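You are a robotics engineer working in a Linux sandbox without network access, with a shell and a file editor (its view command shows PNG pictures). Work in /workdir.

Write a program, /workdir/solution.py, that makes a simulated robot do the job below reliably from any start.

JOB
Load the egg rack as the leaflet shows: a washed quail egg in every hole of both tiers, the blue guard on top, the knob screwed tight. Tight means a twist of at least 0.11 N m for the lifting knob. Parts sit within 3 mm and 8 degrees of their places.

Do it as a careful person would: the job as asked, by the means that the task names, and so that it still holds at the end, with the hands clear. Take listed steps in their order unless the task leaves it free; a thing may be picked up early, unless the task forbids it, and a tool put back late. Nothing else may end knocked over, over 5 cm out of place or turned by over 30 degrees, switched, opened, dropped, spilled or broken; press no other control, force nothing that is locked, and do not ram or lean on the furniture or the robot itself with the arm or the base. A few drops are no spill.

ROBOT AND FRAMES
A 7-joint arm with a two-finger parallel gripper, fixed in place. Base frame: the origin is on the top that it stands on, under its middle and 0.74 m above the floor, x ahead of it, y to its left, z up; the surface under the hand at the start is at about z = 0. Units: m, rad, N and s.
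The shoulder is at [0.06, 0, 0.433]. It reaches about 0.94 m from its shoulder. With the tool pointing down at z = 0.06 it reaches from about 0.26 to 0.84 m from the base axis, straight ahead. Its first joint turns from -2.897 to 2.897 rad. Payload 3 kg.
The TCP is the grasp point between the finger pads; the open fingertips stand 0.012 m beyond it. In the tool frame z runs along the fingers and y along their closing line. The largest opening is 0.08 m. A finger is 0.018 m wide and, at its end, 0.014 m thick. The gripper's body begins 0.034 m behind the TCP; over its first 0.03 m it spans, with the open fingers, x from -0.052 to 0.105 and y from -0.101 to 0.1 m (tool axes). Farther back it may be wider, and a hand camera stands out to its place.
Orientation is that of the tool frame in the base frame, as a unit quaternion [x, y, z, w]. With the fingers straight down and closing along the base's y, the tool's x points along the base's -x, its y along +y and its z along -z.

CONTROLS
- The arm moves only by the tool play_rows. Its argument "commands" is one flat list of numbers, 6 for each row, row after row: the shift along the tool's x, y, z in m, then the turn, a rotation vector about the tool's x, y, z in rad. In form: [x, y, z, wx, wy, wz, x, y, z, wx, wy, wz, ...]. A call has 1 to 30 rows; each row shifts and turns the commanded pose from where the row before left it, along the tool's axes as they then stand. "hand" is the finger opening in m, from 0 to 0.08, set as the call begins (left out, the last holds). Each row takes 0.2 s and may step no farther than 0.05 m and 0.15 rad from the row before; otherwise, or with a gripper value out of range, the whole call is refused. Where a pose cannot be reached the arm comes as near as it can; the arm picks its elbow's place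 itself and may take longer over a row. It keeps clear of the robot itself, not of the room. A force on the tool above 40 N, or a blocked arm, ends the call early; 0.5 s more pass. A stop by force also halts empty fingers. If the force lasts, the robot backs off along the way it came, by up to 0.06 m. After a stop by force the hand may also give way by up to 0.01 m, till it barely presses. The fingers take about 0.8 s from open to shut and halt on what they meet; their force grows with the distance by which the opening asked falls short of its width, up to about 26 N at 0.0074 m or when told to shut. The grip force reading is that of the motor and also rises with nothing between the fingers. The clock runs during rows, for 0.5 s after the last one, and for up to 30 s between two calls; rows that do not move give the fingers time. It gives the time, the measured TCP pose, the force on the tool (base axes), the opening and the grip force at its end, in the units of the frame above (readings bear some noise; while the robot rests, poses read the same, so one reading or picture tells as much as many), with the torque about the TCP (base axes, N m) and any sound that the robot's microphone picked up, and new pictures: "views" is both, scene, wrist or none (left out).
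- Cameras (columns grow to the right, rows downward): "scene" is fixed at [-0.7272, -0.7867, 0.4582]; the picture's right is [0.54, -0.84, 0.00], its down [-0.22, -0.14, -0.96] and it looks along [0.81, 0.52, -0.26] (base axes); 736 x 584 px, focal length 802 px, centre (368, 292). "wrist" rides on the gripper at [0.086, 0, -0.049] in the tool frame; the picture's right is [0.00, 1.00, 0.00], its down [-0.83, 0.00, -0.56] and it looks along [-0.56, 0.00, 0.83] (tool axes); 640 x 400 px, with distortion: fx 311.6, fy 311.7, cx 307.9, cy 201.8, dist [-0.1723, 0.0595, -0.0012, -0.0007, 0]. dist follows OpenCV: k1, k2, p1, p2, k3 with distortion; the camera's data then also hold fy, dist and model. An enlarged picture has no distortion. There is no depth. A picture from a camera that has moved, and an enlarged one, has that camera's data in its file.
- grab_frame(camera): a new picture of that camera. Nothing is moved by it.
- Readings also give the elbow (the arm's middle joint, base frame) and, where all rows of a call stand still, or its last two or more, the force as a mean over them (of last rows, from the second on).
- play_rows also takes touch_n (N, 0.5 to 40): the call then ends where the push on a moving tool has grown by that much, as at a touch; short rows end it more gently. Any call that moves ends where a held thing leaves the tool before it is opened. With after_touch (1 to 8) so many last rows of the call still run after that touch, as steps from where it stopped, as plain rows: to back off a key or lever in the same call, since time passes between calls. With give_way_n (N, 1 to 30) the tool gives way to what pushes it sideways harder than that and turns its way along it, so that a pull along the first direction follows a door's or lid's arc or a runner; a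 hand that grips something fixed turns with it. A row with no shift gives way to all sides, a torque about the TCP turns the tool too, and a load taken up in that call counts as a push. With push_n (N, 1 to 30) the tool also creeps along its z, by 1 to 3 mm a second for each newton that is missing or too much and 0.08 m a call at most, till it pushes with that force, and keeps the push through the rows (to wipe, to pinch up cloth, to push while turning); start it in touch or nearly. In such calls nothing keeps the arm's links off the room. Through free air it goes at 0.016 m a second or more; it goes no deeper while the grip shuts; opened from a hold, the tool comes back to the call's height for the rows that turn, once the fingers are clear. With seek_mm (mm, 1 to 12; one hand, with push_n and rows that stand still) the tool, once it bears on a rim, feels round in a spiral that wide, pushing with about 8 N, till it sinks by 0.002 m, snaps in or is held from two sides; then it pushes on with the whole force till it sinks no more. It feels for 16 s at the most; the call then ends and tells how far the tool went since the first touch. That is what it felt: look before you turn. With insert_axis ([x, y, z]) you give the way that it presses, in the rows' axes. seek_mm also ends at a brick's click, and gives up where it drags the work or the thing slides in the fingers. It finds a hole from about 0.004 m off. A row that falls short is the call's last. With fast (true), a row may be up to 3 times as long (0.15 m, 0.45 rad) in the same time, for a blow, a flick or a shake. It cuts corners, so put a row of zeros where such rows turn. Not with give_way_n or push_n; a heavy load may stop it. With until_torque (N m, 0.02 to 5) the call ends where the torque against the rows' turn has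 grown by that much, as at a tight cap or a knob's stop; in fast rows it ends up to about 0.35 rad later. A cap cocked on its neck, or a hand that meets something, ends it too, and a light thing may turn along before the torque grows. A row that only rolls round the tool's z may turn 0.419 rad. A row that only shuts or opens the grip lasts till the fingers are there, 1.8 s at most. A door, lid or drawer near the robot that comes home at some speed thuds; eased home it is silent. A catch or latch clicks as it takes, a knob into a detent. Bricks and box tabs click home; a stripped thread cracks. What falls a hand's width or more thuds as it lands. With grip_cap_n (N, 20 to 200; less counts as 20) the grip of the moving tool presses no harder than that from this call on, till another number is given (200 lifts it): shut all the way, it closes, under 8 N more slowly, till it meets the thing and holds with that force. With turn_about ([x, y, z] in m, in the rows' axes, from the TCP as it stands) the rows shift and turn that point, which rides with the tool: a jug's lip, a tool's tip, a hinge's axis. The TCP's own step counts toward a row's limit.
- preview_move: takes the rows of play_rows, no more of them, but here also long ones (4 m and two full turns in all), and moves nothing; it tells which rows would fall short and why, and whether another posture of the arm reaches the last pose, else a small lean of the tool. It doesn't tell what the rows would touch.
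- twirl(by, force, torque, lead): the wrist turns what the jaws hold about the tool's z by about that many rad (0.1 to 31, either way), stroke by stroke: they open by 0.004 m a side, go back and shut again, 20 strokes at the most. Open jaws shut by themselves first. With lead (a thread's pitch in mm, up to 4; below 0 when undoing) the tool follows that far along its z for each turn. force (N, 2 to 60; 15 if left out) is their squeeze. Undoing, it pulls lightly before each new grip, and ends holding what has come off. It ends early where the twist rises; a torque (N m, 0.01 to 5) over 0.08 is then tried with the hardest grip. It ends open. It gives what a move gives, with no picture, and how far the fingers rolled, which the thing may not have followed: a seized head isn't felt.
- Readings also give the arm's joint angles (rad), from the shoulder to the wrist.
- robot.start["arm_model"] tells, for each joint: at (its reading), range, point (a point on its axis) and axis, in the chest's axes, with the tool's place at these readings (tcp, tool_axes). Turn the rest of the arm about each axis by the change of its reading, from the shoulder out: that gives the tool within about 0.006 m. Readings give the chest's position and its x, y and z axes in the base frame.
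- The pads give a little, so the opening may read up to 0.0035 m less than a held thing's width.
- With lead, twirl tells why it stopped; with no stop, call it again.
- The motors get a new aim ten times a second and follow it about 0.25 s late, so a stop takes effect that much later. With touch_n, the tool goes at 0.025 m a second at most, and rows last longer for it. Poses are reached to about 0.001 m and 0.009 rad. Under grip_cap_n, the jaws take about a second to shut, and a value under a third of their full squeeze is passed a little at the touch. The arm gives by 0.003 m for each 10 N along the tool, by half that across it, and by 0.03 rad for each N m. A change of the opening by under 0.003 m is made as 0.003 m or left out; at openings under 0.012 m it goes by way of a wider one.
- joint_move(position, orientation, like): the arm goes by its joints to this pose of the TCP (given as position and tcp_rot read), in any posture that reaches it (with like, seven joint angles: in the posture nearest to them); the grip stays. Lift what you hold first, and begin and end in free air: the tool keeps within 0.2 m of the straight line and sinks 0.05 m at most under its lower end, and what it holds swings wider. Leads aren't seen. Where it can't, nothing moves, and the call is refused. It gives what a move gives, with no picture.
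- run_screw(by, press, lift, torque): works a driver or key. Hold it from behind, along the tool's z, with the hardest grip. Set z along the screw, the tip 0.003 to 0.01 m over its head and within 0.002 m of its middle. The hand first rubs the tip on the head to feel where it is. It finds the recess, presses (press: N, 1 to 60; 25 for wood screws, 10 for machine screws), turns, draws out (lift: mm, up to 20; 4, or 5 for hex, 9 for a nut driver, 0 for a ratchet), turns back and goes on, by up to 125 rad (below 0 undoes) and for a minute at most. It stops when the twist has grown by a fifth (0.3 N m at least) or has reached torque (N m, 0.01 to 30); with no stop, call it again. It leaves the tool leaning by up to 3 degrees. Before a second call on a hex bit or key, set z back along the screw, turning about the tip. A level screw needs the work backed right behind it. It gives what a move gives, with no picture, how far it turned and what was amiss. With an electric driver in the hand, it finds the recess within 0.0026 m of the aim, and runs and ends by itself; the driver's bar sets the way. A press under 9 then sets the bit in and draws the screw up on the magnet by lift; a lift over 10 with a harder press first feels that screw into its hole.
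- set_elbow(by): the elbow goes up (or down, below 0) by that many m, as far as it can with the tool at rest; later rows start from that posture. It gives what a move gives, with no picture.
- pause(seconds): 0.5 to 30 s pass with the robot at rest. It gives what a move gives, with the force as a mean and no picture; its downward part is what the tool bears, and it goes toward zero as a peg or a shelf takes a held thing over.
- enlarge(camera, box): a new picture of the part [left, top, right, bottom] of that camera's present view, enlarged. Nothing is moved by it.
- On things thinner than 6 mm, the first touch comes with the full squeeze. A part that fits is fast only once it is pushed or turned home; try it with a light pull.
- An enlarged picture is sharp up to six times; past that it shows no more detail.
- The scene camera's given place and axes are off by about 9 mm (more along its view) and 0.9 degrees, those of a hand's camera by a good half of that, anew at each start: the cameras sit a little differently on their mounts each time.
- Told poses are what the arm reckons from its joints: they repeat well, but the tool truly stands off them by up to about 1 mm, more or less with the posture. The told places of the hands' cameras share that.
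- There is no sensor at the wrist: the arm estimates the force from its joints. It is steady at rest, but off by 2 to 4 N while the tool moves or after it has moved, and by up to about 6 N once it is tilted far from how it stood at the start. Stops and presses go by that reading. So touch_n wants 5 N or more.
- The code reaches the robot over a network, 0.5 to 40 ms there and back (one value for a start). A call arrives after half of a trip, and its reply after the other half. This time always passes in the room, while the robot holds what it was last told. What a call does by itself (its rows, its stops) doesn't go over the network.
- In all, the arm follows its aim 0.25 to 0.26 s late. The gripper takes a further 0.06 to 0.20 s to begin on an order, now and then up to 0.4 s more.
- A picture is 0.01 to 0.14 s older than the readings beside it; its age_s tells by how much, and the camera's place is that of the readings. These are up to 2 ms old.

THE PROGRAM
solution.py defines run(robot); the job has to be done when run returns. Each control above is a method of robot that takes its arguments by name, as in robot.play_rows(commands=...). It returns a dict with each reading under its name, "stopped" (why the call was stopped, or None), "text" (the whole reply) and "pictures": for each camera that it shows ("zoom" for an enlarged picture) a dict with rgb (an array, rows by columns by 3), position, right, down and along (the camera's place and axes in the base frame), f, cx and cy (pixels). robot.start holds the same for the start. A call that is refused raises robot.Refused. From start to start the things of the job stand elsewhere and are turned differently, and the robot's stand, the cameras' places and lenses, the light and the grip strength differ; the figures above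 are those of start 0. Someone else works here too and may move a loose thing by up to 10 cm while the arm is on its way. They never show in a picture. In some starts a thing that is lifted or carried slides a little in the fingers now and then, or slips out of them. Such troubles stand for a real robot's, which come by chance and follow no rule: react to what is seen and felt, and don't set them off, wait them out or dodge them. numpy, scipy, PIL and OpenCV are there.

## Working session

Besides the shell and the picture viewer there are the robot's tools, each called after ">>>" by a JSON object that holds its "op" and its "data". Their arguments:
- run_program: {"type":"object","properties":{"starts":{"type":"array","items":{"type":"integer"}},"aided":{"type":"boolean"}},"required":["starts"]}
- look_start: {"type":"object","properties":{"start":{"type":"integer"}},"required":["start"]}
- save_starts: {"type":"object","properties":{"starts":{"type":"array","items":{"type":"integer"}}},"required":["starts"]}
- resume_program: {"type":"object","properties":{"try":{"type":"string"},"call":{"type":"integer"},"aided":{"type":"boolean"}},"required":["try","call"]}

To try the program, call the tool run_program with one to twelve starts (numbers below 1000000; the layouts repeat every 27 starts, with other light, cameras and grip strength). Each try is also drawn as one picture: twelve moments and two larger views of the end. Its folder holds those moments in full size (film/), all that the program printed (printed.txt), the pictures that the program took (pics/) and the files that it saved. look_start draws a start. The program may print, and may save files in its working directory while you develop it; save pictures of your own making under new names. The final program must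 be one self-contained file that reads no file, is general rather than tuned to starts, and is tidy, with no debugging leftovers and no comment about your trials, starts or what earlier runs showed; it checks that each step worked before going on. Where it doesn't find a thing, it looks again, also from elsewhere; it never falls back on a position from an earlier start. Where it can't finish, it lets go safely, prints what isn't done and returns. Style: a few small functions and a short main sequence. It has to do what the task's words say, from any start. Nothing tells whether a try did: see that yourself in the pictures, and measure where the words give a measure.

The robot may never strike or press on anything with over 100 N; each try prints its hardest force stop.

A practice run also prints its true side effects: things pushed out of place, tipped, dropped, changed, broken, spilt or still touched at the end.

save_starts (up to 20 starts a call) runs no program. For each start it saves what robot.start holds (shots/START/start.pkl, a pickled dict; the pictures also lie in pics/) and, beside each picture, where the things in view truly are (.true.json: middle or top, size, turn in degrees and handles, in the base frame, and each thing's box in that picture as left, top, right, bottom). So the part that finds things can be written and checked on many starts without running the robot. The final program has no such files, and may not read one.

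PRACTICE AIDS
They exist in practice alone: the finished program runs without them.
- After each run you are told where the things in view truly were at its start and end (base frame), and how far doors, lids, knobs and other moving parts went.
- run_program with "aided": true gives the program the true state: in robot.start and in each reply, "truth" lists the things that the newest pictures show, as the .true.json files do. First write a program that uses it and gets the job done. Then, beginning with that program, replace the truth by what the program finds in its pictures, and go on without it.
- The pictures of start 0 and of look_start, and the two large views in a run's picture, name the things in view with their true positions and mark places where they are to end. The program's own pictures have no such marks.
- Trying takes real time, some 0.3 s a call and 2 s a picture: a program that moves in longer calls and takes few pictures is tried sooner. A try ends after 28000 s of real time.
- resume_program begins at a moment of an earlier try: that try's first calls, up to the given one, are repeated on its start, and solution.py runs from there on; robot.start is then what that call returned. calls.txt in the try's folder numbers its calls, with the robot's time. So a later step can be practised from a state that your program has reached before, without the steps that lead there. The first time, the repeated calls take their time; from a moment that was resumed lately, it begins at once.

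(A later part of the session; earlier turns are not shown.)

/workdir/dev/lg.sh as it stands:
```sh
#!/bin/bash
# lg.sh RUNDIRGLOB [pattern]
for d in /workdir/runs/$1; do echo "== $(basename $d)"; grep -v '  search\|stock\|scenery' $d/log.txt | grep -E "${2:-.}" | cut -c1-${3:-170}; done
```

>>> {"op": "run_program", "data": {"starts": [108,109,110,112,113,114,115,117,118,119,120,121], "aided": true}}

```text
start 108: the program ran to its end; ended at 1103 s after 812 calls; force stops 0; side effects: none; picture: runs/051_start108/film.png
truly, at the start (base frame, m): egg rack foot middle [0.339, -0.101, 0.067], turned -126.0 degrees; egg tier middle [0.151, -0.176, 0.027], turned -137.0 degrees; washed quail egg middle [0.489, 0.186, 0.03], turned -135.0 degrees; washed quail egg middle [0.453, 0.15, 0.03], turned -45.0 degrees; washed quail egg middle [0.416, 0.113, 0.03], turned 45.0 degrees; washed quail egg middle [0.379, 0.076, 0.03], turned 135.0 degrees; washed quail egg middle [0.526, 0.15, 0.03], turned -135.0 degrees; washed quail egg middle [0.489, 0.113, 0.03], turned -45.0 degrees; egg tier middle [0.034, -0.286, 0.027], turned -137.0 degrees; washed quail egg middle [0.453, 0.076, 0.03], turned 45.0 degrees; washed quail egg middle [0.416, 0.04, 0.03], turned 135.0 degrees; washed quail egg middle [0.563, 0.113, 0.03], turned -135.0 degrees; washed quail egg middle [0.526, 0.076, 0.03], turned -45.0 degrees; washed quail egg middle [0.489, 0.04, 0.03], turned 45.0 degrees; washed quail egg middle [0.452, 0.003, 0.03], turned 135.0 degrees; orange spacer middle [0.188, -0.359, 0.018], turned 49.0 degrees
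truly, at the end (base frame, m): egg rack foot middle [0.373, -0.103, 0.067], turned -127.0 degrees; egg tier middle [0.373, -0.103, 0.089], turned -9.0 degrees; washed quail egg middle [0.402, -0.067, 0.035], turned -64.0 degrees; washed quail egg middle [0.328, -0.095, 0.084], turned -150.0 degrees; washed quail egg middle [0.344, -0.138, 0.084], turned 162.0 degrees; egg tier middle [0.373, -0.102, 0.041], turned -9.0 degrees; washed quail egg middle [0.328, -0.095, 0.036], turned -102.0 degrees; washed quail egg middle [0.357, -0.06, 0.035], turned -150.0 degrees; washed quail egg middle [0.357, -0.06, 0.085], turned -77.0 degrees; washed quail egg middle [0.39, -0.146, 0.084], turned -55.0 degrees; washed quail egg middle [0.402, -0.067, 0.084], turned 67.0 degrees; washed quail egg middle [0.419, -0.11, 0.085], turned -36.0 degrees; blue egg guard middle [0.373, -0.102, 0.114], turned -128.0 degrees; lifting knob middle [0.373, -0.103, 0.137], turned 81.0 degrees; egg rack leaflet middle [0.471, -0.403, 0.133], turned -122.0 degrees; green egg board middle [0.474, 0.091, 0.016], turned -135.0 degrees
The rack is loaded and its knob is tight.
mounted 17 real 874 s, cpu 111 s

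start 109: the program ran to its end; ended at 1042 s after 796 calls; force stops 0; side effects: none; picture: runs/051_start109/film.png
truly, at the start (base frame, m): egg rack foot middle [0.35, 0.132, 0.067], turned -82.0 degrees; egg tier middle [0.221, -0.054, 0.027], turned -89.0 degrees; washed quail egg middle [0.214, 0.428, 0.03], turned -90.0 degrees; washed quail egg middle [0.214, 0.376, 0.03], turned 0.0 degrees; washed quail egg middle [0.214, 0.324, 0.03], turned 90.0 degrees; washed quail egg middle [0.214, 0.272, 0.03], turned 180.0 degrees; washed quail egg middle [0.266, 0.428, 0.03], turned -90.0 degrees; washed quail egg middle [0.266, 0.376, 0.03], turned 0.0 degrees; egg tier middle [0.223, -0.214, 0.027], turned -89.0 degrees; washed quail egg middle [0.266, 0.324, 0.03], turned 90.0 degrees; washed quail egg middle [0.266, 0.272, 0.03], turned 180.0 degrees; washed quail egg middle [0.318, 0.428, 0.03], turned -90.0 degrees; washed quail egg middle [0.318, 0.376, 0.03], turned 0.0 degrees; washed quail egg middle [0.318, 0.324, 0.03], turned 90.0 degrees; washed quail egg middle [0.318, 0.272, 0.03], turned 180.0 degrees; orange spacer middle [0.407, -0.135, 0.018], turned -89.0 degrees
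truly, at the end (base frame, m): egg rack foot middle [0.391, 0.173, 0.067], turned -88.0 degrees; egg tier middle [0.391, 0.172, 0.089], turned 32.0 degrees; washed quail egg middle [0.349, 0.154, 0.036], turned 130.0 degrees; washed quail egg middle [0.353, 0.2, 0.035], turned 147.0 degrees; washed quail egg middle [0.393, 0.126, 0.084], turned 67.0 degrees; washed quail egg middle [0.395, 0.218, 0.036], turned -4.0 degrees; egg tier middle [0.391, 0.173, 0.041], turned 24.0 degrees; washed quail egg middle [0.352, 0.148, 0.085], turned 174.0 degrees; washed quail egg middle [0.432, 0.151, 0.084], turned -110.0 degrees; washed quail egg middle [0.35, 0.194, 0.085], turned 94.0 degrees; washed quail egg middle [0.389, 0.218, 0.084], turned -63.0 degrees; washed quail egg middle [0.43, 0.197, 0.085], turned -121.0 degrees; blue egg guard middle [0.391, 0.172, 0.114], turned -88.0 degrees; lifting knob middle [0.391, 0.173, 0.137], turned 101.0 degrees; egg rack leaflet middle [0.617, 0.154, 0.133], turned -94.0 degrees; green egg board middle [0.27, 0.349, 0.016], turned -90.0 degrees
The rack is loaded and its knob is tight.
mounted 17 real 835 s, cpu 95 s

start 110: the program ran to its end; ended at 955 s after 692 calls; force stops 0; side effects: none; picture: runs/051_start110/film.png
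truly, at the start (base frame, m): egg rack foot middle [0.329, 0.126, 0.067], turned 177.0 degrees; egg tier middle [0.245, -0.043, 0.027], turned -90.0 degrees; washed quail egg middle [0.214, 0.428, 0.03], turned -90.0 degrees; washed quail egg middle [0.214, 0.376, 0.03], turned 0.0 degrees; washed quail egg middle [0.214, 0.324, 0.03], turned 90.0 degrees; washed quail egg middle [0.214, 0.272, 0.03], turned 180.0 degrees; washed quail egg middle [0.266, 0.428, 0.03], turned -90.0 degrees; washed quail egg middle [0.266, 0.376, 0.03], turned 0.0 degrees; egg tier middle [0.245, -0.203, 0.027], turned -90.0 degrees; washed quail egg middle [0.266, 0.324, 0.03], turned 90.0 degrees; washed quail egg middle [0.266, 0.272, 0.03], turned 180.0 degrees; washed quail egg middle [0.318, 0.428, 0.03], turned -90.0 degrees; washed quail egg middle [0.318, 0.376, 0.03], turned 0.0 degrees; washed quail egg middle [0.318, 0.324, 0.03], turned 90.0 degrees; washed quail egg middle [0.318, 0.272, 0.03], turned 180.0 degrees; orange spacer middle [0.412, -0.16, 0.018], turned -165.0 degrees
truly, at the end (base frame, m): egg rack foot middle [0.364, 0.126, 0.067], turned 175.0 degrees; egg tier middle [0.364, 0.126, 0.089], turned -5.0 degrees; washed quail egg middle [0.338, 0.087, 0.035], turned 122.0 degrees; washed quail egg middle [0.409, 0.123, 0.036], turned 21.0 degrees; washed quail egg middle [0.337, 0.088, 0.084], turned 27.0 degrees; washed quail egg middle [0.318, 0.128, 0.035], turned -7.0 degrees; washed quail egg middle [0.384, 0.085, 0.035], turned -54.0 degrees; egg tier middle [0.363, 0.126, 0.041], turned -3.0 degrees; washed quail egg middle [0.318, 0.13, 0.084], turned -52.0 degrees; washed quail egg middle [0.344, 0.167, 0.084], turned -62.0 degrees; washed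 quail egg middle [0.39, 0.163, 0.085], turned 5.0 degrees; washed quail egg middle [0.383, 0.084, 0.084], turned 31.0 degrees; washed quail egg middle [0.409, 0.122, 0.085], turned -164.0 degrees; blue egg guard middle [0.363, 0.126, 0.114], turned -64.0 degrees; lifting knob middle [0.364, 0.126, 0.137], turned 13.0 degrees; egg rack leaflet middle [0.618, 0.126, 0.133], turned -88.0 degrees
The rack is loaded and its knob is tight.
mounted 17 real 758 s, cpu 88 s

start 112: the program ran to its end; ended at 1020 s after 754 calls; force stops 0; side effects: none; picture: runs/051_start112/film.png
truly, at the start (base frame, m): egg rack foot middle [0.348, -0.081, 0.067], turned -145.0 degrees; egg tier middle [0.15, -0.176, 0.027], turned -137.0 degrees; washed quail egg middle [0.489, 0.186, 0.03], turned -135.0 degrees; washed quail egg middle [0.453, 0.15, 0.03], turned -45.0 degrees; washed quail egg middle [0.416, 0.113, 0.03], turned 45.0 degrees; washed quail egg middle [0.379, 0.076, 0.03], turned 135.0 degrees; washed quail egg middle [0.526, 0.15, 0.03], turned -135.0 degrees; washed quail egg middle [0.489, 0.113, 0.03], turned -45.0 degrees; egg tier middle [0.034, -0.286, 0.027], turned -137.0 degrees; washed quail egg middle [0.453, 0.076, 0.03], turned 45.0 degrees; washed quail egg middle [0.416, 0.04, 0.03], turned 135.0 degrees; washed quail egg middle [0.563, 0.113, 0.03], turned -135.0 degrees; washed quail egg middle [0.526, 0.076, 0.03], turned -45.0 degrees; washed quail egg middle [0.489, 0.04, 0.03], turned 45.0 degrees; washed quail egg middle [0.452, 0.003, 0.03], turned 135.0 degrees; orange spacer middle [0.15, -0.338, 0.018], turned -134.0 degrees
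truly, at the end (base frame, m): egg rack foot middle [0.373, -0.09, 0.067], turned -148.0 degrees; egg tier middle [0.373, -0.089, 0.089], turned -90.0 degrees; washed quail egg middle [0.371, -0.044, 0.036], turned 65.0 degrees; washed quail egg middle [0.332, -0.069, 0.036], turned 137.0 degrees; washed quail egg middle [0.333, -0.112, 0.085], turned 134.0 degrees; washed quail egg middle [0.333, -0.066, 0.084], turned 42.0 degrees; egg tier middle [0.373, -0.089, 0.041], turned -87.0 degrees; washed quail egg middle [0.411, -0.064, 0.035], turned 131.0 degrees; washed quail egg middle [0.372, -0.136, 0.085], turned -157.0 degrees; washed quail egg middle [0.373, -0.043, 0.084], turned 81.0 degrees; washed quail egg middle [0.413, -0.067, 0.084], turned 38.0 degrees; washed quail egg middle [0.412, -0.113, 0.084], turned 171.0 degrees; blue egg guard middle [0.373, -0.09, 0.114], turned -89.0 degrees; lifting knob middle [0.373, -0.09, 0.137], turned 137.0 degrees; egg rack leaflet middle [0.567, -0.311, 0.133], turned -131.0 degrees; green egg board middle [0.474, 0.092, 0.016], turned -135.0 degrees
The rack is loaded and its knob is tight.
mounted 17 real 823 s, cpu 94 s

start 113: the program ran to its end; ended at 1229 s after 923 calls; force stops 0; side effects: none; picture: runs/051_start113/film.png
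truly, at the start (base frame, m): egg rack foot middle [0.338, -0.142, 0.067], turned -146.0 degrees; egg tier middle [0.141, -0.216, 0.027], turned -141.0 degrees; washed quail egg middle [0.454, 0.151, 0.03], turned -135.0 degrees; washed quail egg middle [0.417, 0.114, 0.03], turned -45.0 degrees; washed quail egg middle [0.381, 0.078, 0.03], turned 45.0 degrees; washed quail egg middle [0.344, 0.041, 0.03], turned 135.0 degrees; washed quail egg middle [0.491, 0.114, 0.03], turned -135.0 degrees; washed quail egg middle [0.454, 0.078, 0.03], turned -45.0 degrees; egg tier middle [0.017, -0.317, 0.027], turned -141.0 degrees; washed quail egg middle [0.417, 0.041, 0.03], turned 45.0 degrees; washed quail egg middle [0.38, 0.004, 0.03], turned 135.0 degrees; washed quail egg middle [0.527, 0.078, 0.03], turned -135.0 degrees; washed quail egg middle [0.491, 0.041, 0.03], turned -45.0 degrees; washed quail egg middle [0.454, 0.004, 0.03], turned 45.0 degrees; washed quail egg middle [0.417, -0.033, 0.03], turned 135.0 degrees; orange spacer middle [0.126, -0.406, 0.018], turned -138.0 degrees
truly, at the end (base frame, m): egg rack foot middle [0.338, -0.142, 0.067], turned -147.0 degrees; egg tier middle [0.338, -0.142, 0.089], turned -86.0 degrees; washed quail egg middle [0.377, -0.117, 0.035], turned 24.0 degrees; washed quail egg middle [0.297, -0.122, 0.085], turned -24.0 degrees; washed quail egg middle [0.298, -0.12, 0.036], turned -122.0 degrees; washed quail egg middle [0.337, -0.096, 0.036], turned -13.0 degrees; egg tier middle [0.338, -0.142, 0.041], turned -148.0 degrees; washed quail egg middle [0.335, -0.096, 0.085], turned -103.0 degrees; washed quail egg middle [0.376, -0.116, 0.084], turned -48.0 degrees; washed quail egg middle [0.341, -0.188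, 0.084], turned -5.0 degrees; washed quail egg middle [0.3, -0.168, 0.084], turned -5.0 degrees; washed quail egg middle [0.379, -0.162, 0.084], turned 42.0 degrees; blue egg guard middle [0.338, -0.142, 0.114], turned -88.0 degrees; lifting knob middle [0.338, -0.142, 0.137], turned 44.0 degrees; egg rack leaflet middle [0.456, -0.392, 0.133], turned -136.0 degrees; green egg board middle [0.439, 0.056, 0.016], turned -135.0 degrees
The rack is loaded and its knob is tight.
mounted 17 real 939 s, cpu 110 s

start 114: the program ran to its end; ended at 980 s after 710 calls; force stops 0; side effects: none; picture: runs/051_start114/film.png
truly, at the start (base frame, m): egg rack foot middle [0.382, 0.089, 0.067], turned 91.0 degrees; egg tier middle [0.253, -0.092, 0.027], turned -89.0 degrees; washed quail egg middle [0.214, 0.378, 0.03], turned -90.0 degrees; washed quail egg middle [0.214, 0.326, 0.03], turned 0.0 degrees; washed quail egg middle [0.214, 0.274, 0.03], turned 90.0 degrees; washed quail egg middle [0.214, 0.222, 0.03], turned 180.0 degrees; washed quail egg middle [0.266, 0.378, 0.03], turned -90.0 degrees; washed quail egg middle [0.266, 0.326, 0.03], turned 0.0 degrees; washed quail egg middle [0.266, 0.274, 0.03], turned 90.0 degrees; washed quail egg middle [0.266, 0.222, 0.03], turned 180.0 degrees; washed quail egg middle [0.318, 0.378, 0.03], turned -90.0 degrees; washed quail egg middle [0.318, 0.326, 0.03], turned 0.0 degrees; washed quail egg middle [0.318, 0.274, 0.03], turned 90.0 degrees; washed quail egg middle [0.318, 0.222, 0.03], turned 180.0 degrees; orange spacer middle [0.375, -0.193, 0.018], turned -1.0 degrees; blue egg guard middle [0.388, -0.091, 0.018], turned -89.0 degrees
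truly, at the end (base frame, m): egg rack foot middle [0.382, 0.088, 0.067], turned 94.0 degrees; egg tier middle [0.382, 0.088, 0.089], turned 31.0 degrees; washed quail egg middle [0.344, 0.063, 0.036], turned 126.0 degrees; washed quail egg middle [0.343, 0.064, 0.085], turned -90.0 degrees; washed quail egg middle [0.422, 0.112, 0.084], turned 73.0 degrees; washed quail egg middle [0.341, 0.108, 0.035], turned 68.0 degrees; egg tier middle [0.382, 0.088, 0.041], turned 35.0 degrees; washed quail egg middle [0.379, 0.134, 0.036], turned 90.0 degrees; washed quail egg middle [0.381, 0.134, 0.084], turned 159.0 degrees; washed quail egg middle [0.383, 0.042, 0.085], turned -77.0 degrees; washed quail egg middle [0.342, 0.11, 0.084], turned 153.0 degrees; washed quail egg middle [0.423, 0.066, 0.085], turned 35.0 degrees; blue egg guard middle [0.382, 0.088, 0.114], turned -88.0 degrees; lifting knob middle [0.382, 0.088, 0.137], turned 177.0 degrees; egg rack leaflet middle [0.616, 0.135, 0.133], turned -80.0 degrees; green egg board middle [0.27, 0.299, 0.016], turned -90.0 degrees
The rack is loaded and its knob is tight.
mounted 17 real 805 s, cpu 91 s

start 115: the program ran to its end; ended at 964 s after 699 calls; force stops 0; side effects: none; picture: runs/051_start115/film.png
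truly, at the start (base frame, m): egg rack foot middle [0.347, 0.12, 0.067], turned -80.0 degrees; egg tier middle [0.254, -0.071, 0.027], turned -92.0 degrees; washed quail egg middle [0.214, 0.428, 0.03], turned -90.0 degrees; washed quail egg middle [0.214, 0.376, 0.03], turned 0.0 degrees; washed quail egg middle [0.214, 0.324, 0.03], turned 90.0 degrees; washed quail egg middle [0.214, 0.272, 0.03], turned 180.0 degrees; washed quail egg middle [0.266, 0.428, 0.03], turned -90.0 degrees; washed quail egg middle [0.266, 0.376, 0.03], turned 0.0 degrees; egg tier middle [0.247, -0.23, 0.027], turned -92.0 degrees; washed quail egg middle [0.266, 0.324, 0.03], turned 90.0 degrees; washed quail egg middle [0.266, 0.272, 0.03], turned 180.0 degrees; washed quail egg middle [0.318, 0.428, 0.03], turned -90.0 degrees; washed quail egg middle [0.318, 0.376, 0.03], turned 0.0 degrees; washed quail egg middle [0.318, 0.324, 0.03], turned 90.0 degrees; washed quail egg middle [0.318, 0.272, 0.03], turned 180.0 degrees; orange spacer middle [0.41, -0.281, 0.018], turned 116.0 degrees
truly, at the end (base frame, m): egg rack foot middle [0.346, 0.12, 0.067], turned -77.0 degrees; egg tier middle [0.346, 0.12, 0.089], turned -16.0 degrees; washed quail egg middle [0.302, 0.134, 0.035], turned 77.0 degrees; washed quail egg middle [0.38, 0.152, 0.035], turned -5.0 degrees; washed quail egg middle [0.357, 0.076, 0.084], turned 68.0 degrees; washed quail egg middle [0.312, 0.089, 0.035], turned 38.0 degrees; egg tier middle [0.346, 0.12, 0.041], turned 43.0 degrees; washed quail egg middle [0.336, 0.165, 0.036], turned 103.0 degrees; washed quail egg middle [0.313, 0.088, 0.085], turned 12.0 degrees; washed quail egg middle [0.39, 0.108, 0.084], turned -65.0 degrees; washed quail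 egg middle [0.302, 0.133, 0.084], turned 111.0 degrees; washed quail egg middle [0.335, 0.165, 0.085], turned 145.0 degrees; washed quail egg middle [0.379, 0.153, 0.084], turned 116.0 degrees; blue egg guard middle [0.346, 0.12, 0.114], turned -77.0 degrees; lifting knob middle [0.346, 0.12, 0.137], turned 25.0 degrees; egg rack leaflet middle [0.589, 0.14, 0.133], turned -90.0 degrees
The rack is loaded and its knob is tight.
mounted 17 real 773 s, cpu 88 s

start 117: the program ran to its end; ended at 975 s after 719 calls; force stops 0; side effects: none; picture: runs/051_start117/film.png
truly, at the start (base frame, m): egg rack foot middle [0.376, -0.063, 0.067], turned -135.0 degrees; egg tier middle [0.213, -0.148, 0.027], turned -138.0 degrees; washed quail egg middle [0.527, 0.225, 0.03], turned -136.0 degrees; washed quail egg middle [0.49, 0.189, 0.03], turned -46.0 degrees; washed quail egg middle [0.453, 0.153, 0.03], turned 44.0 degrees; washed quail egg middle [0.416, 0.117, 0.03], turned 134.0 degrees; washed quail egg middle [0.564, 0.188, 0.03], turned -136.0 degrees; washed quail egg middle [0.526, 0.152, 0.03], turned -46.0 degrees; egg tier middle [0.094, -0.255, 0.027], turned -138.0 degrees; washed quail egg middle [0.489, 0.116, 0.03], turned 44.0 degrees; washed quail egg middle [0.452, 0.08, 0.03], turned 134.0 degrees; washed quail egg middle [0.6, 0.151, 0.03], turned -136.0 degrees; washed quail egg middle [0.563, 0.115, 0.03], turned -46.0 degrees; washed quail egg middle [0.526, 0.079, 0.03], turned 44.0 degrees; washed quail egg middle [0.488, 0.042, 0.03], turned 134.0 degrees; orange spacer middle [0.233, -0.306, 0.018], turned -82.0 degrees
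truly, at the end (base frame, m): egg rack foot middle [0.377, -0.062, 0.067], turned -136.0 degrees; egg tier middle [0.377, -0.062, 0.089], turned -136.0 degrees; washed quail egg middle [0.333, -0.049, 0.084], turned 85.0 degrees; washed quail egg middle [0.366, -0.017, 0.035], turned 96.0 degrees; washed quail egg middle [0.344, -0.094, 0.084], turned 167.0 degrees; washed quail egg middle [0.41, -0.03, 0.035], turned -41.0 degrees; egg tier middle [0.377, -0.062, 0.041], turned -76.0 degrees; washed quail egg middle [0.333, -0.05, 0.036], turned -123.0 degrees; washed quail egg middle [0.41, -0.031, 0.084], turned -99.0 degrees; washed quail egg middle [0.421, -0.075, 0.084], turned 34.0 degrees; washed quail egg middle [0.366, -0.018, 0.084], turned 128.0 degrees; washed quail egg middle [0.388, -0.107, 0.084], turned 128.0 degrees; blue egg guard middle [0.377, -0.062, 0.114], turned -137.0 degrees; lifting knob middle [0.377, -0.062, 0.137], turned 48.0 degrees; egg rack leaflet middle [0.67, -0.188, 0.133], turned -131.0 degrees; green egg board middle [0.509, 0.13, 0.016], turned -136.0 degrees
The rack is loaded and its knob is tight.
mounted 17 real 800 s, cpu 89 s

start 118: the program ran to its end; ended at 1051 s after 796 calls; force stops 0; side effects: none; picture: runs/051_start118/film.png
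truly, at the start (base frame, m): egg rack foot middle [0.385, 0.13, 0.067], turned 22.0 degrees; egg tier middle [0.228, -0.074, 0.027], turned -94.0 degrees; washed quail egg middle [0.214, 0.428, 0.03], turned -90.0 degrees; washed quail egg middle [0.214, 0.376, 0.03], turned 0.0 degrees; washed quail egg middle [0.214, 0.324, 0.03], turned 90.0 degrees; washed quail egg middle [0.214, 0.272, 0.03], turned 180.0 degrees; washed quail egg middle [0.266, 0.428, 0.03], turned -90.0 degrees; washed quail egg middle [0.266, 0.376, 0.03], turned 0.0 degrees; egg tier middle [0.217, -0.234, 0.027], turned -94.0 degrees; washed quail egg middle [0.266, 0.324, 0.03], turned 90.0 degrees; washed quail egg middle [0.266, 0.272, 0.03], turned 180.0 degrees; washed quail egg middle [0.318, 0.428, 0.03], turned -90.0 degrees; washed quail egg middle [0.318, 0.376, 0.03], turned 0.0 degrees; washed quail egg middle [0.318, 0.324, 0.03], turned 90.0 degrees; washed quail egg middle [0.318, 0.272, 0.03], turned 180.0 degrees; orange spacer middle [0.404, -0.219, 0.018], turned 19.0 degrees
truly, at the end (base frame, m): egg rack foot middle [0.385, 0.13, 0.067], turned 21.0 degrees; egg tier middle [0.385, 0.13, 0.089], turned 20.0 degrees; washed quail egg middle [0.35, 0.16, 0.035], turned 55.0 degrees; washed quail egg middle [0.428, 0.146, 0.036], turned 40.0 degrees; washed quail egg middle [0.377, 0.085, 0.084], turned 51.0 degrees; washed quail egg middle [0.342, 0.115, 0.035], turned 15.0 degrees; egg tier middle [0.385, 0.131, 0.041], turned 20.0 degrees; washed quail egg middle [0.393, 0.176, 0.035], turned 101.0 degrees; washed quail egg middle [0.342, 0.115, 0.084], turned -76.0 degrees; washed quail egg middle [0.35, 0.16, 0.085], turned -41.0 degrees; washed quail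 egg middle [0.42, 0.101, 0.084], turned -35.0 degrees; washed quail egg middle [0.393, 0.176, 0.084], turned 99.0 degrees; washed quail egg middle [0.428, 0.146, 0.085], turned -142.0 degrees; blue egg guard middle [0.385, 0.131, 0.114], turned -100.0 degrees; lifting knob middle [0.385, 0.13, 0.137], turned 103.0 degrees; egg rack leaflet middle [0.619, 0.086, 0.133], turned -86.0 degrees
The rack is loaded and its knob is tight.
mounted 17 real 830 s, cpu 97 s

start 119: the program ran to its end; ended at 1021 s after 738 calls; force stops 0; side effects: none; picture: runs/051_start119/film.png
truly, at the start (base frame, m): egg rack foot middle [0.339, -0.141, 0.067], turned -33.0 degrees; egg tier middle [0.134, -0.2, 0.027], turned -141.0 degrees; washed quail egg middle [0.454, 0.151, 0.03], turned -135.0 degrees; washed quail egg middle [0.417, 0.114, 0.03], turned -45.0 degrees; washed quail egg middle [0.381, 0.078, 0.03], turned 45.0 degrees; washed quail egg middle [0.344, 0.041, 0.03], turned 135.0 degrees; washed quail egg middle [0.491, 0.114, 0.03], turned -135.0 degrees; washed quail egg middle [0.454, 0.078, 0.03], turned -45.0 degrees; egg tier middle [0.01, -0.301, 0.027], turned -141.0 degrees; washed quail egg middle [0.417, 0.041, 0.03], turned 45.0 degrees; washed quail egg middle [0.38, 0.004, 0.03], turned 135.0 degrees; washed quail egg middle [0.527, 0.078, 0.03], turned -135.0 degrees; washed quail egg middle [0.491, 0.041, 0.03], turned -45.0 degrees; washed quail egg middle [0.454, 0.004, 0.03], turned 45.0 degrees; washed quail egg middle [0.417, -0.033, 0.03], turned 135.0 degrees; orange spacer middle [0.125, -0.352, 0.018], turned 159.0 degrees
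truly, at the end (base frame, m): egg rack foot middle [0.339, -0.14, 0.067], turned -33.0 degrees; egg tier middle [0.34, -0.141, 0.089], turned -96.0 degrees; washed quail egg middle [0.302, -0.113, 0.085], turned 155.0 degrees; washed quail egg middle [0.341, -0.094, 0.036], turned 29.0 degrees; washed quail egg middle [0.298, -0.159, 0.085], turned 15.0 degrees; washed quail egg middle [0.38, -0.119, 0.036], turned -134.0 degrees; egg tier middle [0.34, -0.14, 0.041], turned -152.0 degrees; washed quail egg middle [0.301, -0.116, 0.035], turned -24.0 degrees; washed quail egg middle [0.344, -0.095, 0.084], turned -106.0 degrees; washed quail egg middle [0.335, -0.186, 0.084], turned -64.0 degrees; washed quail egg middle [0.382, -0.122, 0.085], turned 55.0 degrees; washed quail egg middle [0.377, -0.168, 0.084], turned 164.0 degrees; blue egg guard middle [0.339, -0.14, 0.114], turned -95.0 degrees; lifting knob middle [0.339, -0.14, 0.137], turned -170.0 degrees; egg rack leaflet middle [0.528, -0.327, 0.133], turned -134.0 degrees; green egg board middle [0.439, 0.057, 0.016], turned -135.0 degrees
The rack is loaded and its knob is tight.
mounted 17 real 819 s, cpu 94 s

start 120: the program ran to its end; ended at 1070 s after 826 calls; force stops 0; side effects: none; picture: runs/051_start120/film.png
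truly, at the start (base frame, m): egg rack foot middle [0.275, 0.331, 0.067], turned -91.0 degrees; egg tier middle [0.238, 0.121, 0.027], turned -85.0 degrees; washed quail egg middle [0.214, 0.628, 0.03], turned -90.0 degrees; washed quail egg middle [0.214, 0.576, 0.03], turned 0.0 degrees; washed quail egg middle [0.214, 0.524, 0.03], turned 90.0 degrees; washed quail egg middle [0.214, 0.472, 0.03], turned 180.0 degrees; washed quail egg middle [0.266, 0.628, 0.03], turned -90.0 degrees; washed quail egg middle [0.266, 0.576, 0.03], turned 0.0 degrees; egg tier middle [0.252, -0.038, 0.027], turned -85.0 degrees; washed quail egg middle [0.266, 0.524, 0.03], turned 90.0 degrees; washed quail egg middle [0.266, 0.472, 0.03], turned 180.0 degrees; washed quail egg middle [0.318, 0.628, 0.03], turned -90.0 degrees; washed quail egg middle [0.318, 0.576, 0.03], turned 0.0 degrees; washed quail egg middle [0.318, 0.524, 0.03], turned 90.0 degrees; washed quail egg middle [0.318, 0.472, 0.03], turned 180.0 degrees; orange spacer middle [0.35, -0.071, 0.018], turned 101.0 degrees
truly, at the end (base frame, m): egg rack foot middle [0.276, 0.331, 0.067], turned -92.0 degrees; egg tier middle [0.276, 0.331, 0.089], turned -89.0 degrees; washed quail egg middle [0.277, 0.376, 0.036], turned 0.0 degrees; washed quail egg middle [0.277, 0.285, 0.085], turned 8.0 degrees; washed quail egg middle [0.236, 0.307, 0.084], turned 175.0 degrees; egg tier middle [0.276, 0.331, 0.041], turned -31.0 degrees; washed quail egg middle [0.236, 0.354, 0.036], turned -94.0 degrees; washed quail egg middle [0.315, 0.355, 0.085], turned -61.0 degrees; washed quail egg middle [0.275, 0.377, 0.084], turned 37.0 degrees; washed quail egg middle [0.235, 0.353, 0.085], turned -173.0 degrees; washed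 quail egg middle [0.316, 0.309, 0.084], turned 175.0 degrees; blue egg guard middle [0.276, 0.33, 0.114], turned -31.0 degrees; lifting knob middle [0.276, 0.331, 0.137], turned -18.0 degrees; green egg board middle [0.27, 0.549, 0.016], turned -90.0 degrees; tier board middle [0.31, 0.047, 0.016], turned -85.0 degrees
The rack is loaded and its knob is tight.
mounted 17 real 854 s, cpu 96 s

start 121: the program ran to its end; ended at 1133 s after 866 calls; force stops 0; side effects: none; picture: runs/051_start121/film.png
truly, at the start (base frame, m): egg rack foot middle [0.518, 0.083, 0.067], turned -146.0 degrees; egg tier middle [0.319, 0.008, 0.027], turned -132.0 degrees; washed quail egg middle [0.666, 0.363, 0.03], turned -135.0 degrees; washed quail egg middle [0.629, 0.326, 0.03], turned -45.0 degrees; washed quail egg middle [0.593, 0.29, 0.03], turned 45.0 degrees; washed quail egg middle [0.556, 0.253, 0.03], turned 135.0 degrees; washed quail egg middle [0.703, 0.326, 0.03], turned -135.0 degrees; washed quail egg middle [0.666, 0.29, 0.03], turned -45.0 degrees; egg tier middle [0.212, -0.111, 0.027], turned -132.0 degrees; washed quail egg middle [0.629, 0.253, 0.03], turned 45.0 degrees; washed quail egg middle [0.593, 0.216, 0.03], turned 135.0 degrees; washed quail egg middle [0.74, 0.29, 0.03], turned -135.0 degrees; washed quail egg middle [0.703, 0.253, 0.03], turned -45.0 degrees; washed quail egg middle [0.666, 0.216, 0.03], turned 45.0 degrees; washed quail egg middle [0.629, 0.18, 0.03], turned 135.0 degrees; orange spacer middle [0.359, -0.204, 0.018], turned -20.0 degrees
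truly, at the end (base frame, m): egg rack foot middle [0.518, 0.083, 0.067], turned -147.0 degrees; egg tier middle [0.518, 0.083, 0.041], turned -85.0 degrees; washed quail egg middle [0.476, 0.103, 0.036], turned 138.0 degrees; washed quail egg middle [0.522, 0.038, 0.036], turned 82.0 degrees; washed quail egg middle [0.52, 0.038, 0.084], turned -3.0 degrees; washed quail egg middle [0.479, 0.059, 0.084], turned 126.0 degrees; egg tier middle [0.518, 0.083, 0.089], turned -88.0 degrees; washed quail egg middle [0.48, 0.057, 0.036], turned 38.0 degrees; washed quail egg middle [0.517, 0.129, 0.084], turned -55.0 degrees; washed quail egg middle [0.559, 0.062, 0.084], turned 130.0 degrees; washed quail egg middle [0.477, 0.105, 0.085], turned -154.0 degrees; washed quail egg middle [0.557, 0.108, 0.085], turned 115.0 degrees; blue egg guard middle [0.518, 0.083, 0.114], turned -87.0 degrees; lifting knob middle [0.518, 0.083, 0.137], turned -119.0 degrees; tier board middle [0.314, -0.095, 0.016], turned -132.0 degrees; egg rack leaflet middle [0.677, -0.217, 0.133], turned -128.0 degrees
The rack is loaded and its knob is tight.
mounted 17 real 867 s, cpu 101 s
```

```bash
cd /workdir && cat build.sh && dev/lg.sh '051_*' 'TRUTH|TROUBLE|followed|on post|room' 200 | head -100
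```

```text
#!/bin/bash
# build.sh [final]
cd /workdir
if [ "$1" = final ]; then cat src/[a-f]_*.py | grep -v '#DBG$' > solution.py; else cat src/[a-f]_*.py src/z_debug.py > solution.py; fi
python3 -c "import ast;ast.parse(open('solution.py').read())"; wc -l solution.py
== 051_start108
 63 room (338.5 -100.9 0.0 y-7.7 t0.0) [35.00 0.00 0.00] 0.14 [0.18 0.44 -0.11 2.54 -0.69 0.88 -0.20]
385 TROUBLE the egg stood askew
585 TROUBLE the arm was stopped: stopped in row 7: the held thing left the tool; the commanded pose is now the measured one
596 on post knob (374.0 -104.0 130.6 y-7.7 t5.4) 0.18 off 2.04 pic 106,107
610 TROUBLE the knob lies another way than was thought
635 TROUBLE the knob lies another way than was thought
690   TRUTH rack [0.373, -0.103] -127.0 knob 0.143 rel 212 eggs 3
713   followed -0.00 9.50
738   followed 0.04 19.03
763   followed 0.07 28.58
787   TRUTH rack [0.373, -0.103] -127.0 knob 0.137 rel 208 eggs 4
790   followed 0.44 38.08
797   TRUTH rack [0.373, -0.103] -127.0 knob 0.137 rel 208 eggs 4
800   followed -0.02 38.20
809 on post knob (373.1 -102.3 121.1 y-8.5 t0.8) 0.72 off 0.99 pic 127,128
== 051_start109
 69 TROUBLE can't find the rack
 84 room (421.9 154.2 0.0 y-24.2 t0.0) [-30.31 17.50 0.00] 0.42 [0.63 0.37 0.09 2.69 -1.92 0.79 -0.12]
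180 TROUBLE the egg stood askew
246 TROUBLE the egg does not come to rest in its place
274 TROUBLE the egg stood askew
677   TRUTH rack [0.391, 0.171] -84.0 knob 0.143 rel 199 eggs 2
700   followed -0.12 9.51
725   followed 0.04 19.02
750   followed 0.10 28.52
774   TRUTH rack [0.391, 0.173] -88.0 knob 0.137 rel 189 eggs 5
777   followed 3.34 38.03
784   TRUTH rack [0.391, 0.173] -88.0 knob 0.137 rel 189 eggs 5
787   followed 0.04 38.06
793 on post knob (390.6 172.7 121.7 y-28.3 t1.0) 0.80 off 0.89 pic 131,132
== 051_start110
 69 room (328.8 125.6 0.0 y-3.7 t0.0) [35.00 0.00 0.00] 0.37 [0.33 0.42 -0.33 2.62 1.10 0.95 0.07]
573   TRUTH rack [0.364, 0.126] 177.0 knob 0.143 rel 204 eggs 1
596   followed 0.12 9.50
621   followed -0.09 19.04
646   followed 0.13 28.55
670   TRUTH rack [0.364, 0.126] 175.0 knob 0.137 rel 201 eggs 4
673   followed 2.11 38.02
680   TRUTH rack [0.364, 0.126] 175.0 knob 0.137 rel 198 eggs 4
683   followed 0.10 38.02
689 on post knob (363.2 125.0 121.7 y-4.5 t1.3) 0.69 off 0.70 pic 109,110
== 051_start112
 67 room (348.2 -80.5 0.0 y-25.9 t0.0) [23.49 -8.55 0.00] 0.07 [0.10 0.50 -0.07 2.40 -0.43 0.99 -0.19]
152 TROUBLE the egg stood askew
463 TROUBLE the egg stood askew
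634   TRUTH rack [0.371, -0.09] -146.0 knob 0.143 rel 286 eggs 3
657   followed -0.02 9.51
682   followed 0.09 19.04
707   followed 0.00 28.55
731   TRUTH rack [0.373, -0.09] -148.0 knob 0.137 rel 284 eggs 5
734   followed 2.49 38.07
741   TRUTH rack [0.373, -0.09] -148.0 knob 0.137 rel 285 eggs 5
744   followed -0.41 38.08
751 on post knob (372.2 -89.6 121.8 y-28.8 t1.2) 0.77 off 1.19 pic 119,120
== 051_start113
127 TROUBLE the egg stood askew
182 TROUBLE the egg stood askew
320 TROUBLE the egg stood askew
553 TROUBLE the egg stood askew
569 TROUBLE the egg does not come to rest in its place
597 TROUBLE the egg stood askew
642 TROUBLE the egg stood askew
715 TROUBLE the arm was stopped: the held thing left the tool; the commanded pose is now the measured one
726 on post guard (338.2 -142.6 120.2 y42.4 t2.6) 0.25 off 0.62 pic 127,128
740 TROUBLE the guard lies another way than was thought
801   TRUTH rack [0.338, -0.142] -146.0 knob 0.143 rel 192 eggs 3
824   followed 0.06 9.54
849   followed 0.07 19.04
874   followed -0.14 28.56
898   TRUTH rack [0.338, -0.142] -147.0 knob 0.137 rel 191 eggs 4
901   followed 0.56 38.08
908   TRUTH rack [0.338, -0.142] -147.0 knob 0.137 rel 191 eggs 4
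911   followed -0.05 38.27
920 on post knob (338.5 -141.9 121.5 y32.2 t0.3) 0.78 off 0.54 pic 148,149
== 051_start114
207 TROUBLE the egg stood askew
588   TRUTH rack [0.383, 0.089] 91.0 knob 0.143 rel 88 eggs 3
611   followed -0.16 9.52
636   followed 0.08 19.04
661   followed -0.07 28.57
685   TRUTH rack [0.383, 0.088] 91.0 knob 0.137 rel 83 eggs 3
688   followed 0.28 38.05
695   TRUTH rack [0.382, 0.088] 94.0 knob 0.137 rel 83 eggs 3
698   followed -2.19 38.13
707 on post knob (382.2 88.4 121.6 y32.2 t0.6) 0.73 off 0.23 pic 109,110
== 051_start115
464 TROUBLE the egg stood askew
580   TRUTH rack [0.346, 0.12] -80.0 knob 0.143 rel 113 eggs 2
603   followed 0.01 9.52
628   followed 0.00 19.01
653   followed -0.01 28.55
677   TRUTH rack [0.346, 0.12] -80.0 knob 0.137 rel 102 eggs 3
680   followed 0.31 38.08
687   TRUTH rack [0.346, 0.12] -77.0 knob 0.137 rel 102 eggs 3
690   followed -3.26 38.15
696 on post knob (345.4 119.9 121.3 y43.2 t1.0) 0.64 off 0.51 pic 109,110
== 051_start117
499 TROUBLE the egg stood askew
597   TRUTH rack [0.376, -0.062] -136.0 knob 0.143 rel 185 eggs 2
```

```bash
cd /workdir && wc -l src/*.py && cat dev/lg.sh && ls
```

```text
   84 src/a_head.py
  257 src/b_shapes.py
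  272 src/c_vision.py
  256 src/d_arm.py
  298 src/e_cell.py
  491 src/f_job.py
   45 src/z_debug.py
 1703 total
#!/bin/bash
# lg.sh RUNDIRGLOB [pattern]
for d in /workdir/runs/$1; do echo "== $(basename $d)"; grep -v '  search\|stock\|scenery' $d/log.txt | grep -E "${2:-.}" | cut -c1-${3:-170}; done
build.sh
dev
pics
runs
shots
solution.py
src
src_011
src_014
src_018
src_021
src_022
src_025
src_026
src_027
start0
v
```

```bash
cd /workdir && dev/lg.sh '051_*' 'TRUTH|TROUBLE|followed|on post|room' 200 | tail -n +100; cat dev/truth_tail.py; ls runs/051_start108; cat runs/051_start108/printed.txt | head -30
```

```text
597   TRUTH rack [0.376, -0.062] -136.0 knob 0.143 rel 185 eggs 2
620   followed 0.05 9.50
645   followed 0.11 19.06
670   followed -0.06 28.59
694   TRUTH rack [0.377, -0.062] -137.0 knob 0.137 rel 184 eggs 2
697   followed 1.49 38.03
704   TRUTH rack [0.377, -0.062] -136.0 knob 0.137 rel 184 eggs 2
707   followed -0.78 38.07
716 on post knob (376.3 -62.6 121.5 y-17.4 t1.5) 0.74 off 1.23 pic 109,110
== 051_start118
178 TROUBLE the egg stood askew
231 TROUBLE the egg stood askew
284 TROUBLE the egg stood askew
312 TROUBLE the egg stood askew
666   TRUTH rack [0.385, 0.13] 22.0 knob 0.143 rel 84 eggs 3
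689   followed -0.07 9.52
714   followed 0.03 19.04
739   followed 0.02 28.57
763   TRUTH rack [0.385, 0.13] 21.0 knob 0.137 rel 84 eggs 4
766   followed 0.94 38.09
774   TRUTH rack [0.385, 0.13] 21.0 knob 0.137 rel 82 eggs 4
777   followed 0.53 38.56
784   TRUTH rack [0.385, 0.13] 21.0 knob 0.137 rel 82 eggs 4
787   followed -0.45 38.58
793 on post knob (384.4 130.1 121.8 y20.2 t0.6) 0.75 off 0.07 pic 125,126
== 051_start119
 90 TROUBLE the tier does not come to rest in its place
196 TROUBLE the egg stood askew
392 TROUBLE the egg stood askew
615   TRUTH rack [0.339, -0.14] -32.0 knob 0.143 rel 222 eggs 2
638   followed 0.05 9.53
663   followed -0.06 19.05
688   followed 0.00 28.59
712   TRUTH rack [0.339, -0.141] -33.0 knob 0.137 rel 224 eggs 4
715   followed 0.18 38.10
722   TRUTH rack [0.339, -0.14] -33.0 knob 0.137 rel 223 eggs 4
725   followed 0.13 38.36
735 on post knob (339.0 -139.5 121.1 y24.9 t1.0) 0.71 off 1.61 pic 118,119
== 051_start120
167 TROUBLE the egg stood askew
271 TROUBLE the egg stood askew
339 TROUBLE the egg stood askew
486 TROUBLE the egg stood askew
658 TROUBLE the fingers missed the knob
668 on post knob (275.2 332.0 130.7 y-30.5 t2.7) 0.16 off 1.33 pic 116,117
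707   TRUTH rack [0.275, 0.331] -91.0 knob 0.143 rel 75 eggs 4
730   followed -0.10 9.52
755   followed 0.05 19.02
780   followed -0.00 28.56
804   TRUTH rack [0.276, 0.331] -92.0 knob 0.137 rel 74 eggs 4
807   followed 0.37 38.08
814   TRUTH rack [0.276, 0.331] -92.0 knob 0.137 rel 74 eggs 4
817   followed 0.03 38.09
823 on post knob (276.2 331.1 121.7 y-31.1 t0.2) 0.78 off 0.67 pic 131,132
== 051_start121
180 TROUBLE the egg stood askew
338 TROUBLE the arm was stopped: stopped in row 6: the held thing left the tool; the commanded pose is now the measured one
349 on post tier (518.3 82.9 73.9 y23.9 t1.9) 0.25 off 0.83 pic 63,64
368 TROUBLE the fingers missed the tier
378 on post tier (519.3 84.3 79.9 y2.8 t0.8) 0.19 off 0.91 pic 70,71
396 TROUBLE the arm was stopped: stopped in row 6: the held thing left the tool; the commanded pose is now the measured one
407 on post tier (519.8 83.7 69.8 y24.3 t1.7) 0.23 off 1.15 pic 77,78
476 TROUBLE the egg stood askew
504 TROUBLE the egg stood askew
632 TROUBLE the egg stood askew
747   TRUTH rack [0.518, 0.083] -146.0 knob 0.143 rel 27 eggs 2
770   followed 0.02 9.52
795   followed 0.06 19.04
820   followed -0.04 28.54
844   TRUTH rack [0.518, 0.083] -146.0 knob 0.137 rel 27 eggs 3
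847   followed 0.25 38.10
854   TRUTH rack [0.518, 0.083] -147.0 knob 0.137 rel 28 eggs 3
857   followed 0.15 38.26
863 on post knob (518.2 83.4 121.8 y-26.7 t0.6) 0.74 off 0.73 pic 145,146

def truth_line(bench):
    try:
        t = bench.robot.grab_frame(camera='scene')['truth'] + bench.robot.grab_frame(camera='wrist')['truth']
        y = {x['name']: x for x in t}
        a = y['egg rack foot']; b = y.get('lifting knob', dict(centre=[0, 0, 0], yaw=a['yaw']))
        return 'rack %s %s knob %s rel %.0f eggs %s' % (a['centre'][:2], a['yaw'], b['centre'][2], (b['yaw'] - a['yaw']) % 360, max(x['tilt'] for x in t if 'quail' in x['name']))
    except Exception as e: return 'no truth ' + repr(e)

real_stroke = stroke
def stroke(bench, start, angle, **k):
    if bench.turned == 0: log('  TRUTH', truth_line(bench))
    out = real_stroke(bench, start, angle, **k)
    if bench.turned > 37: log('  TRUTH', truth_line(bench))
    return out
calls.txt
film
film.png
kept.pkl
log.txt
pics
printed.txt
solution.py
The rack is loaded and its knob is tight.
mounted 17 real 874 s, cpu 111 s
```

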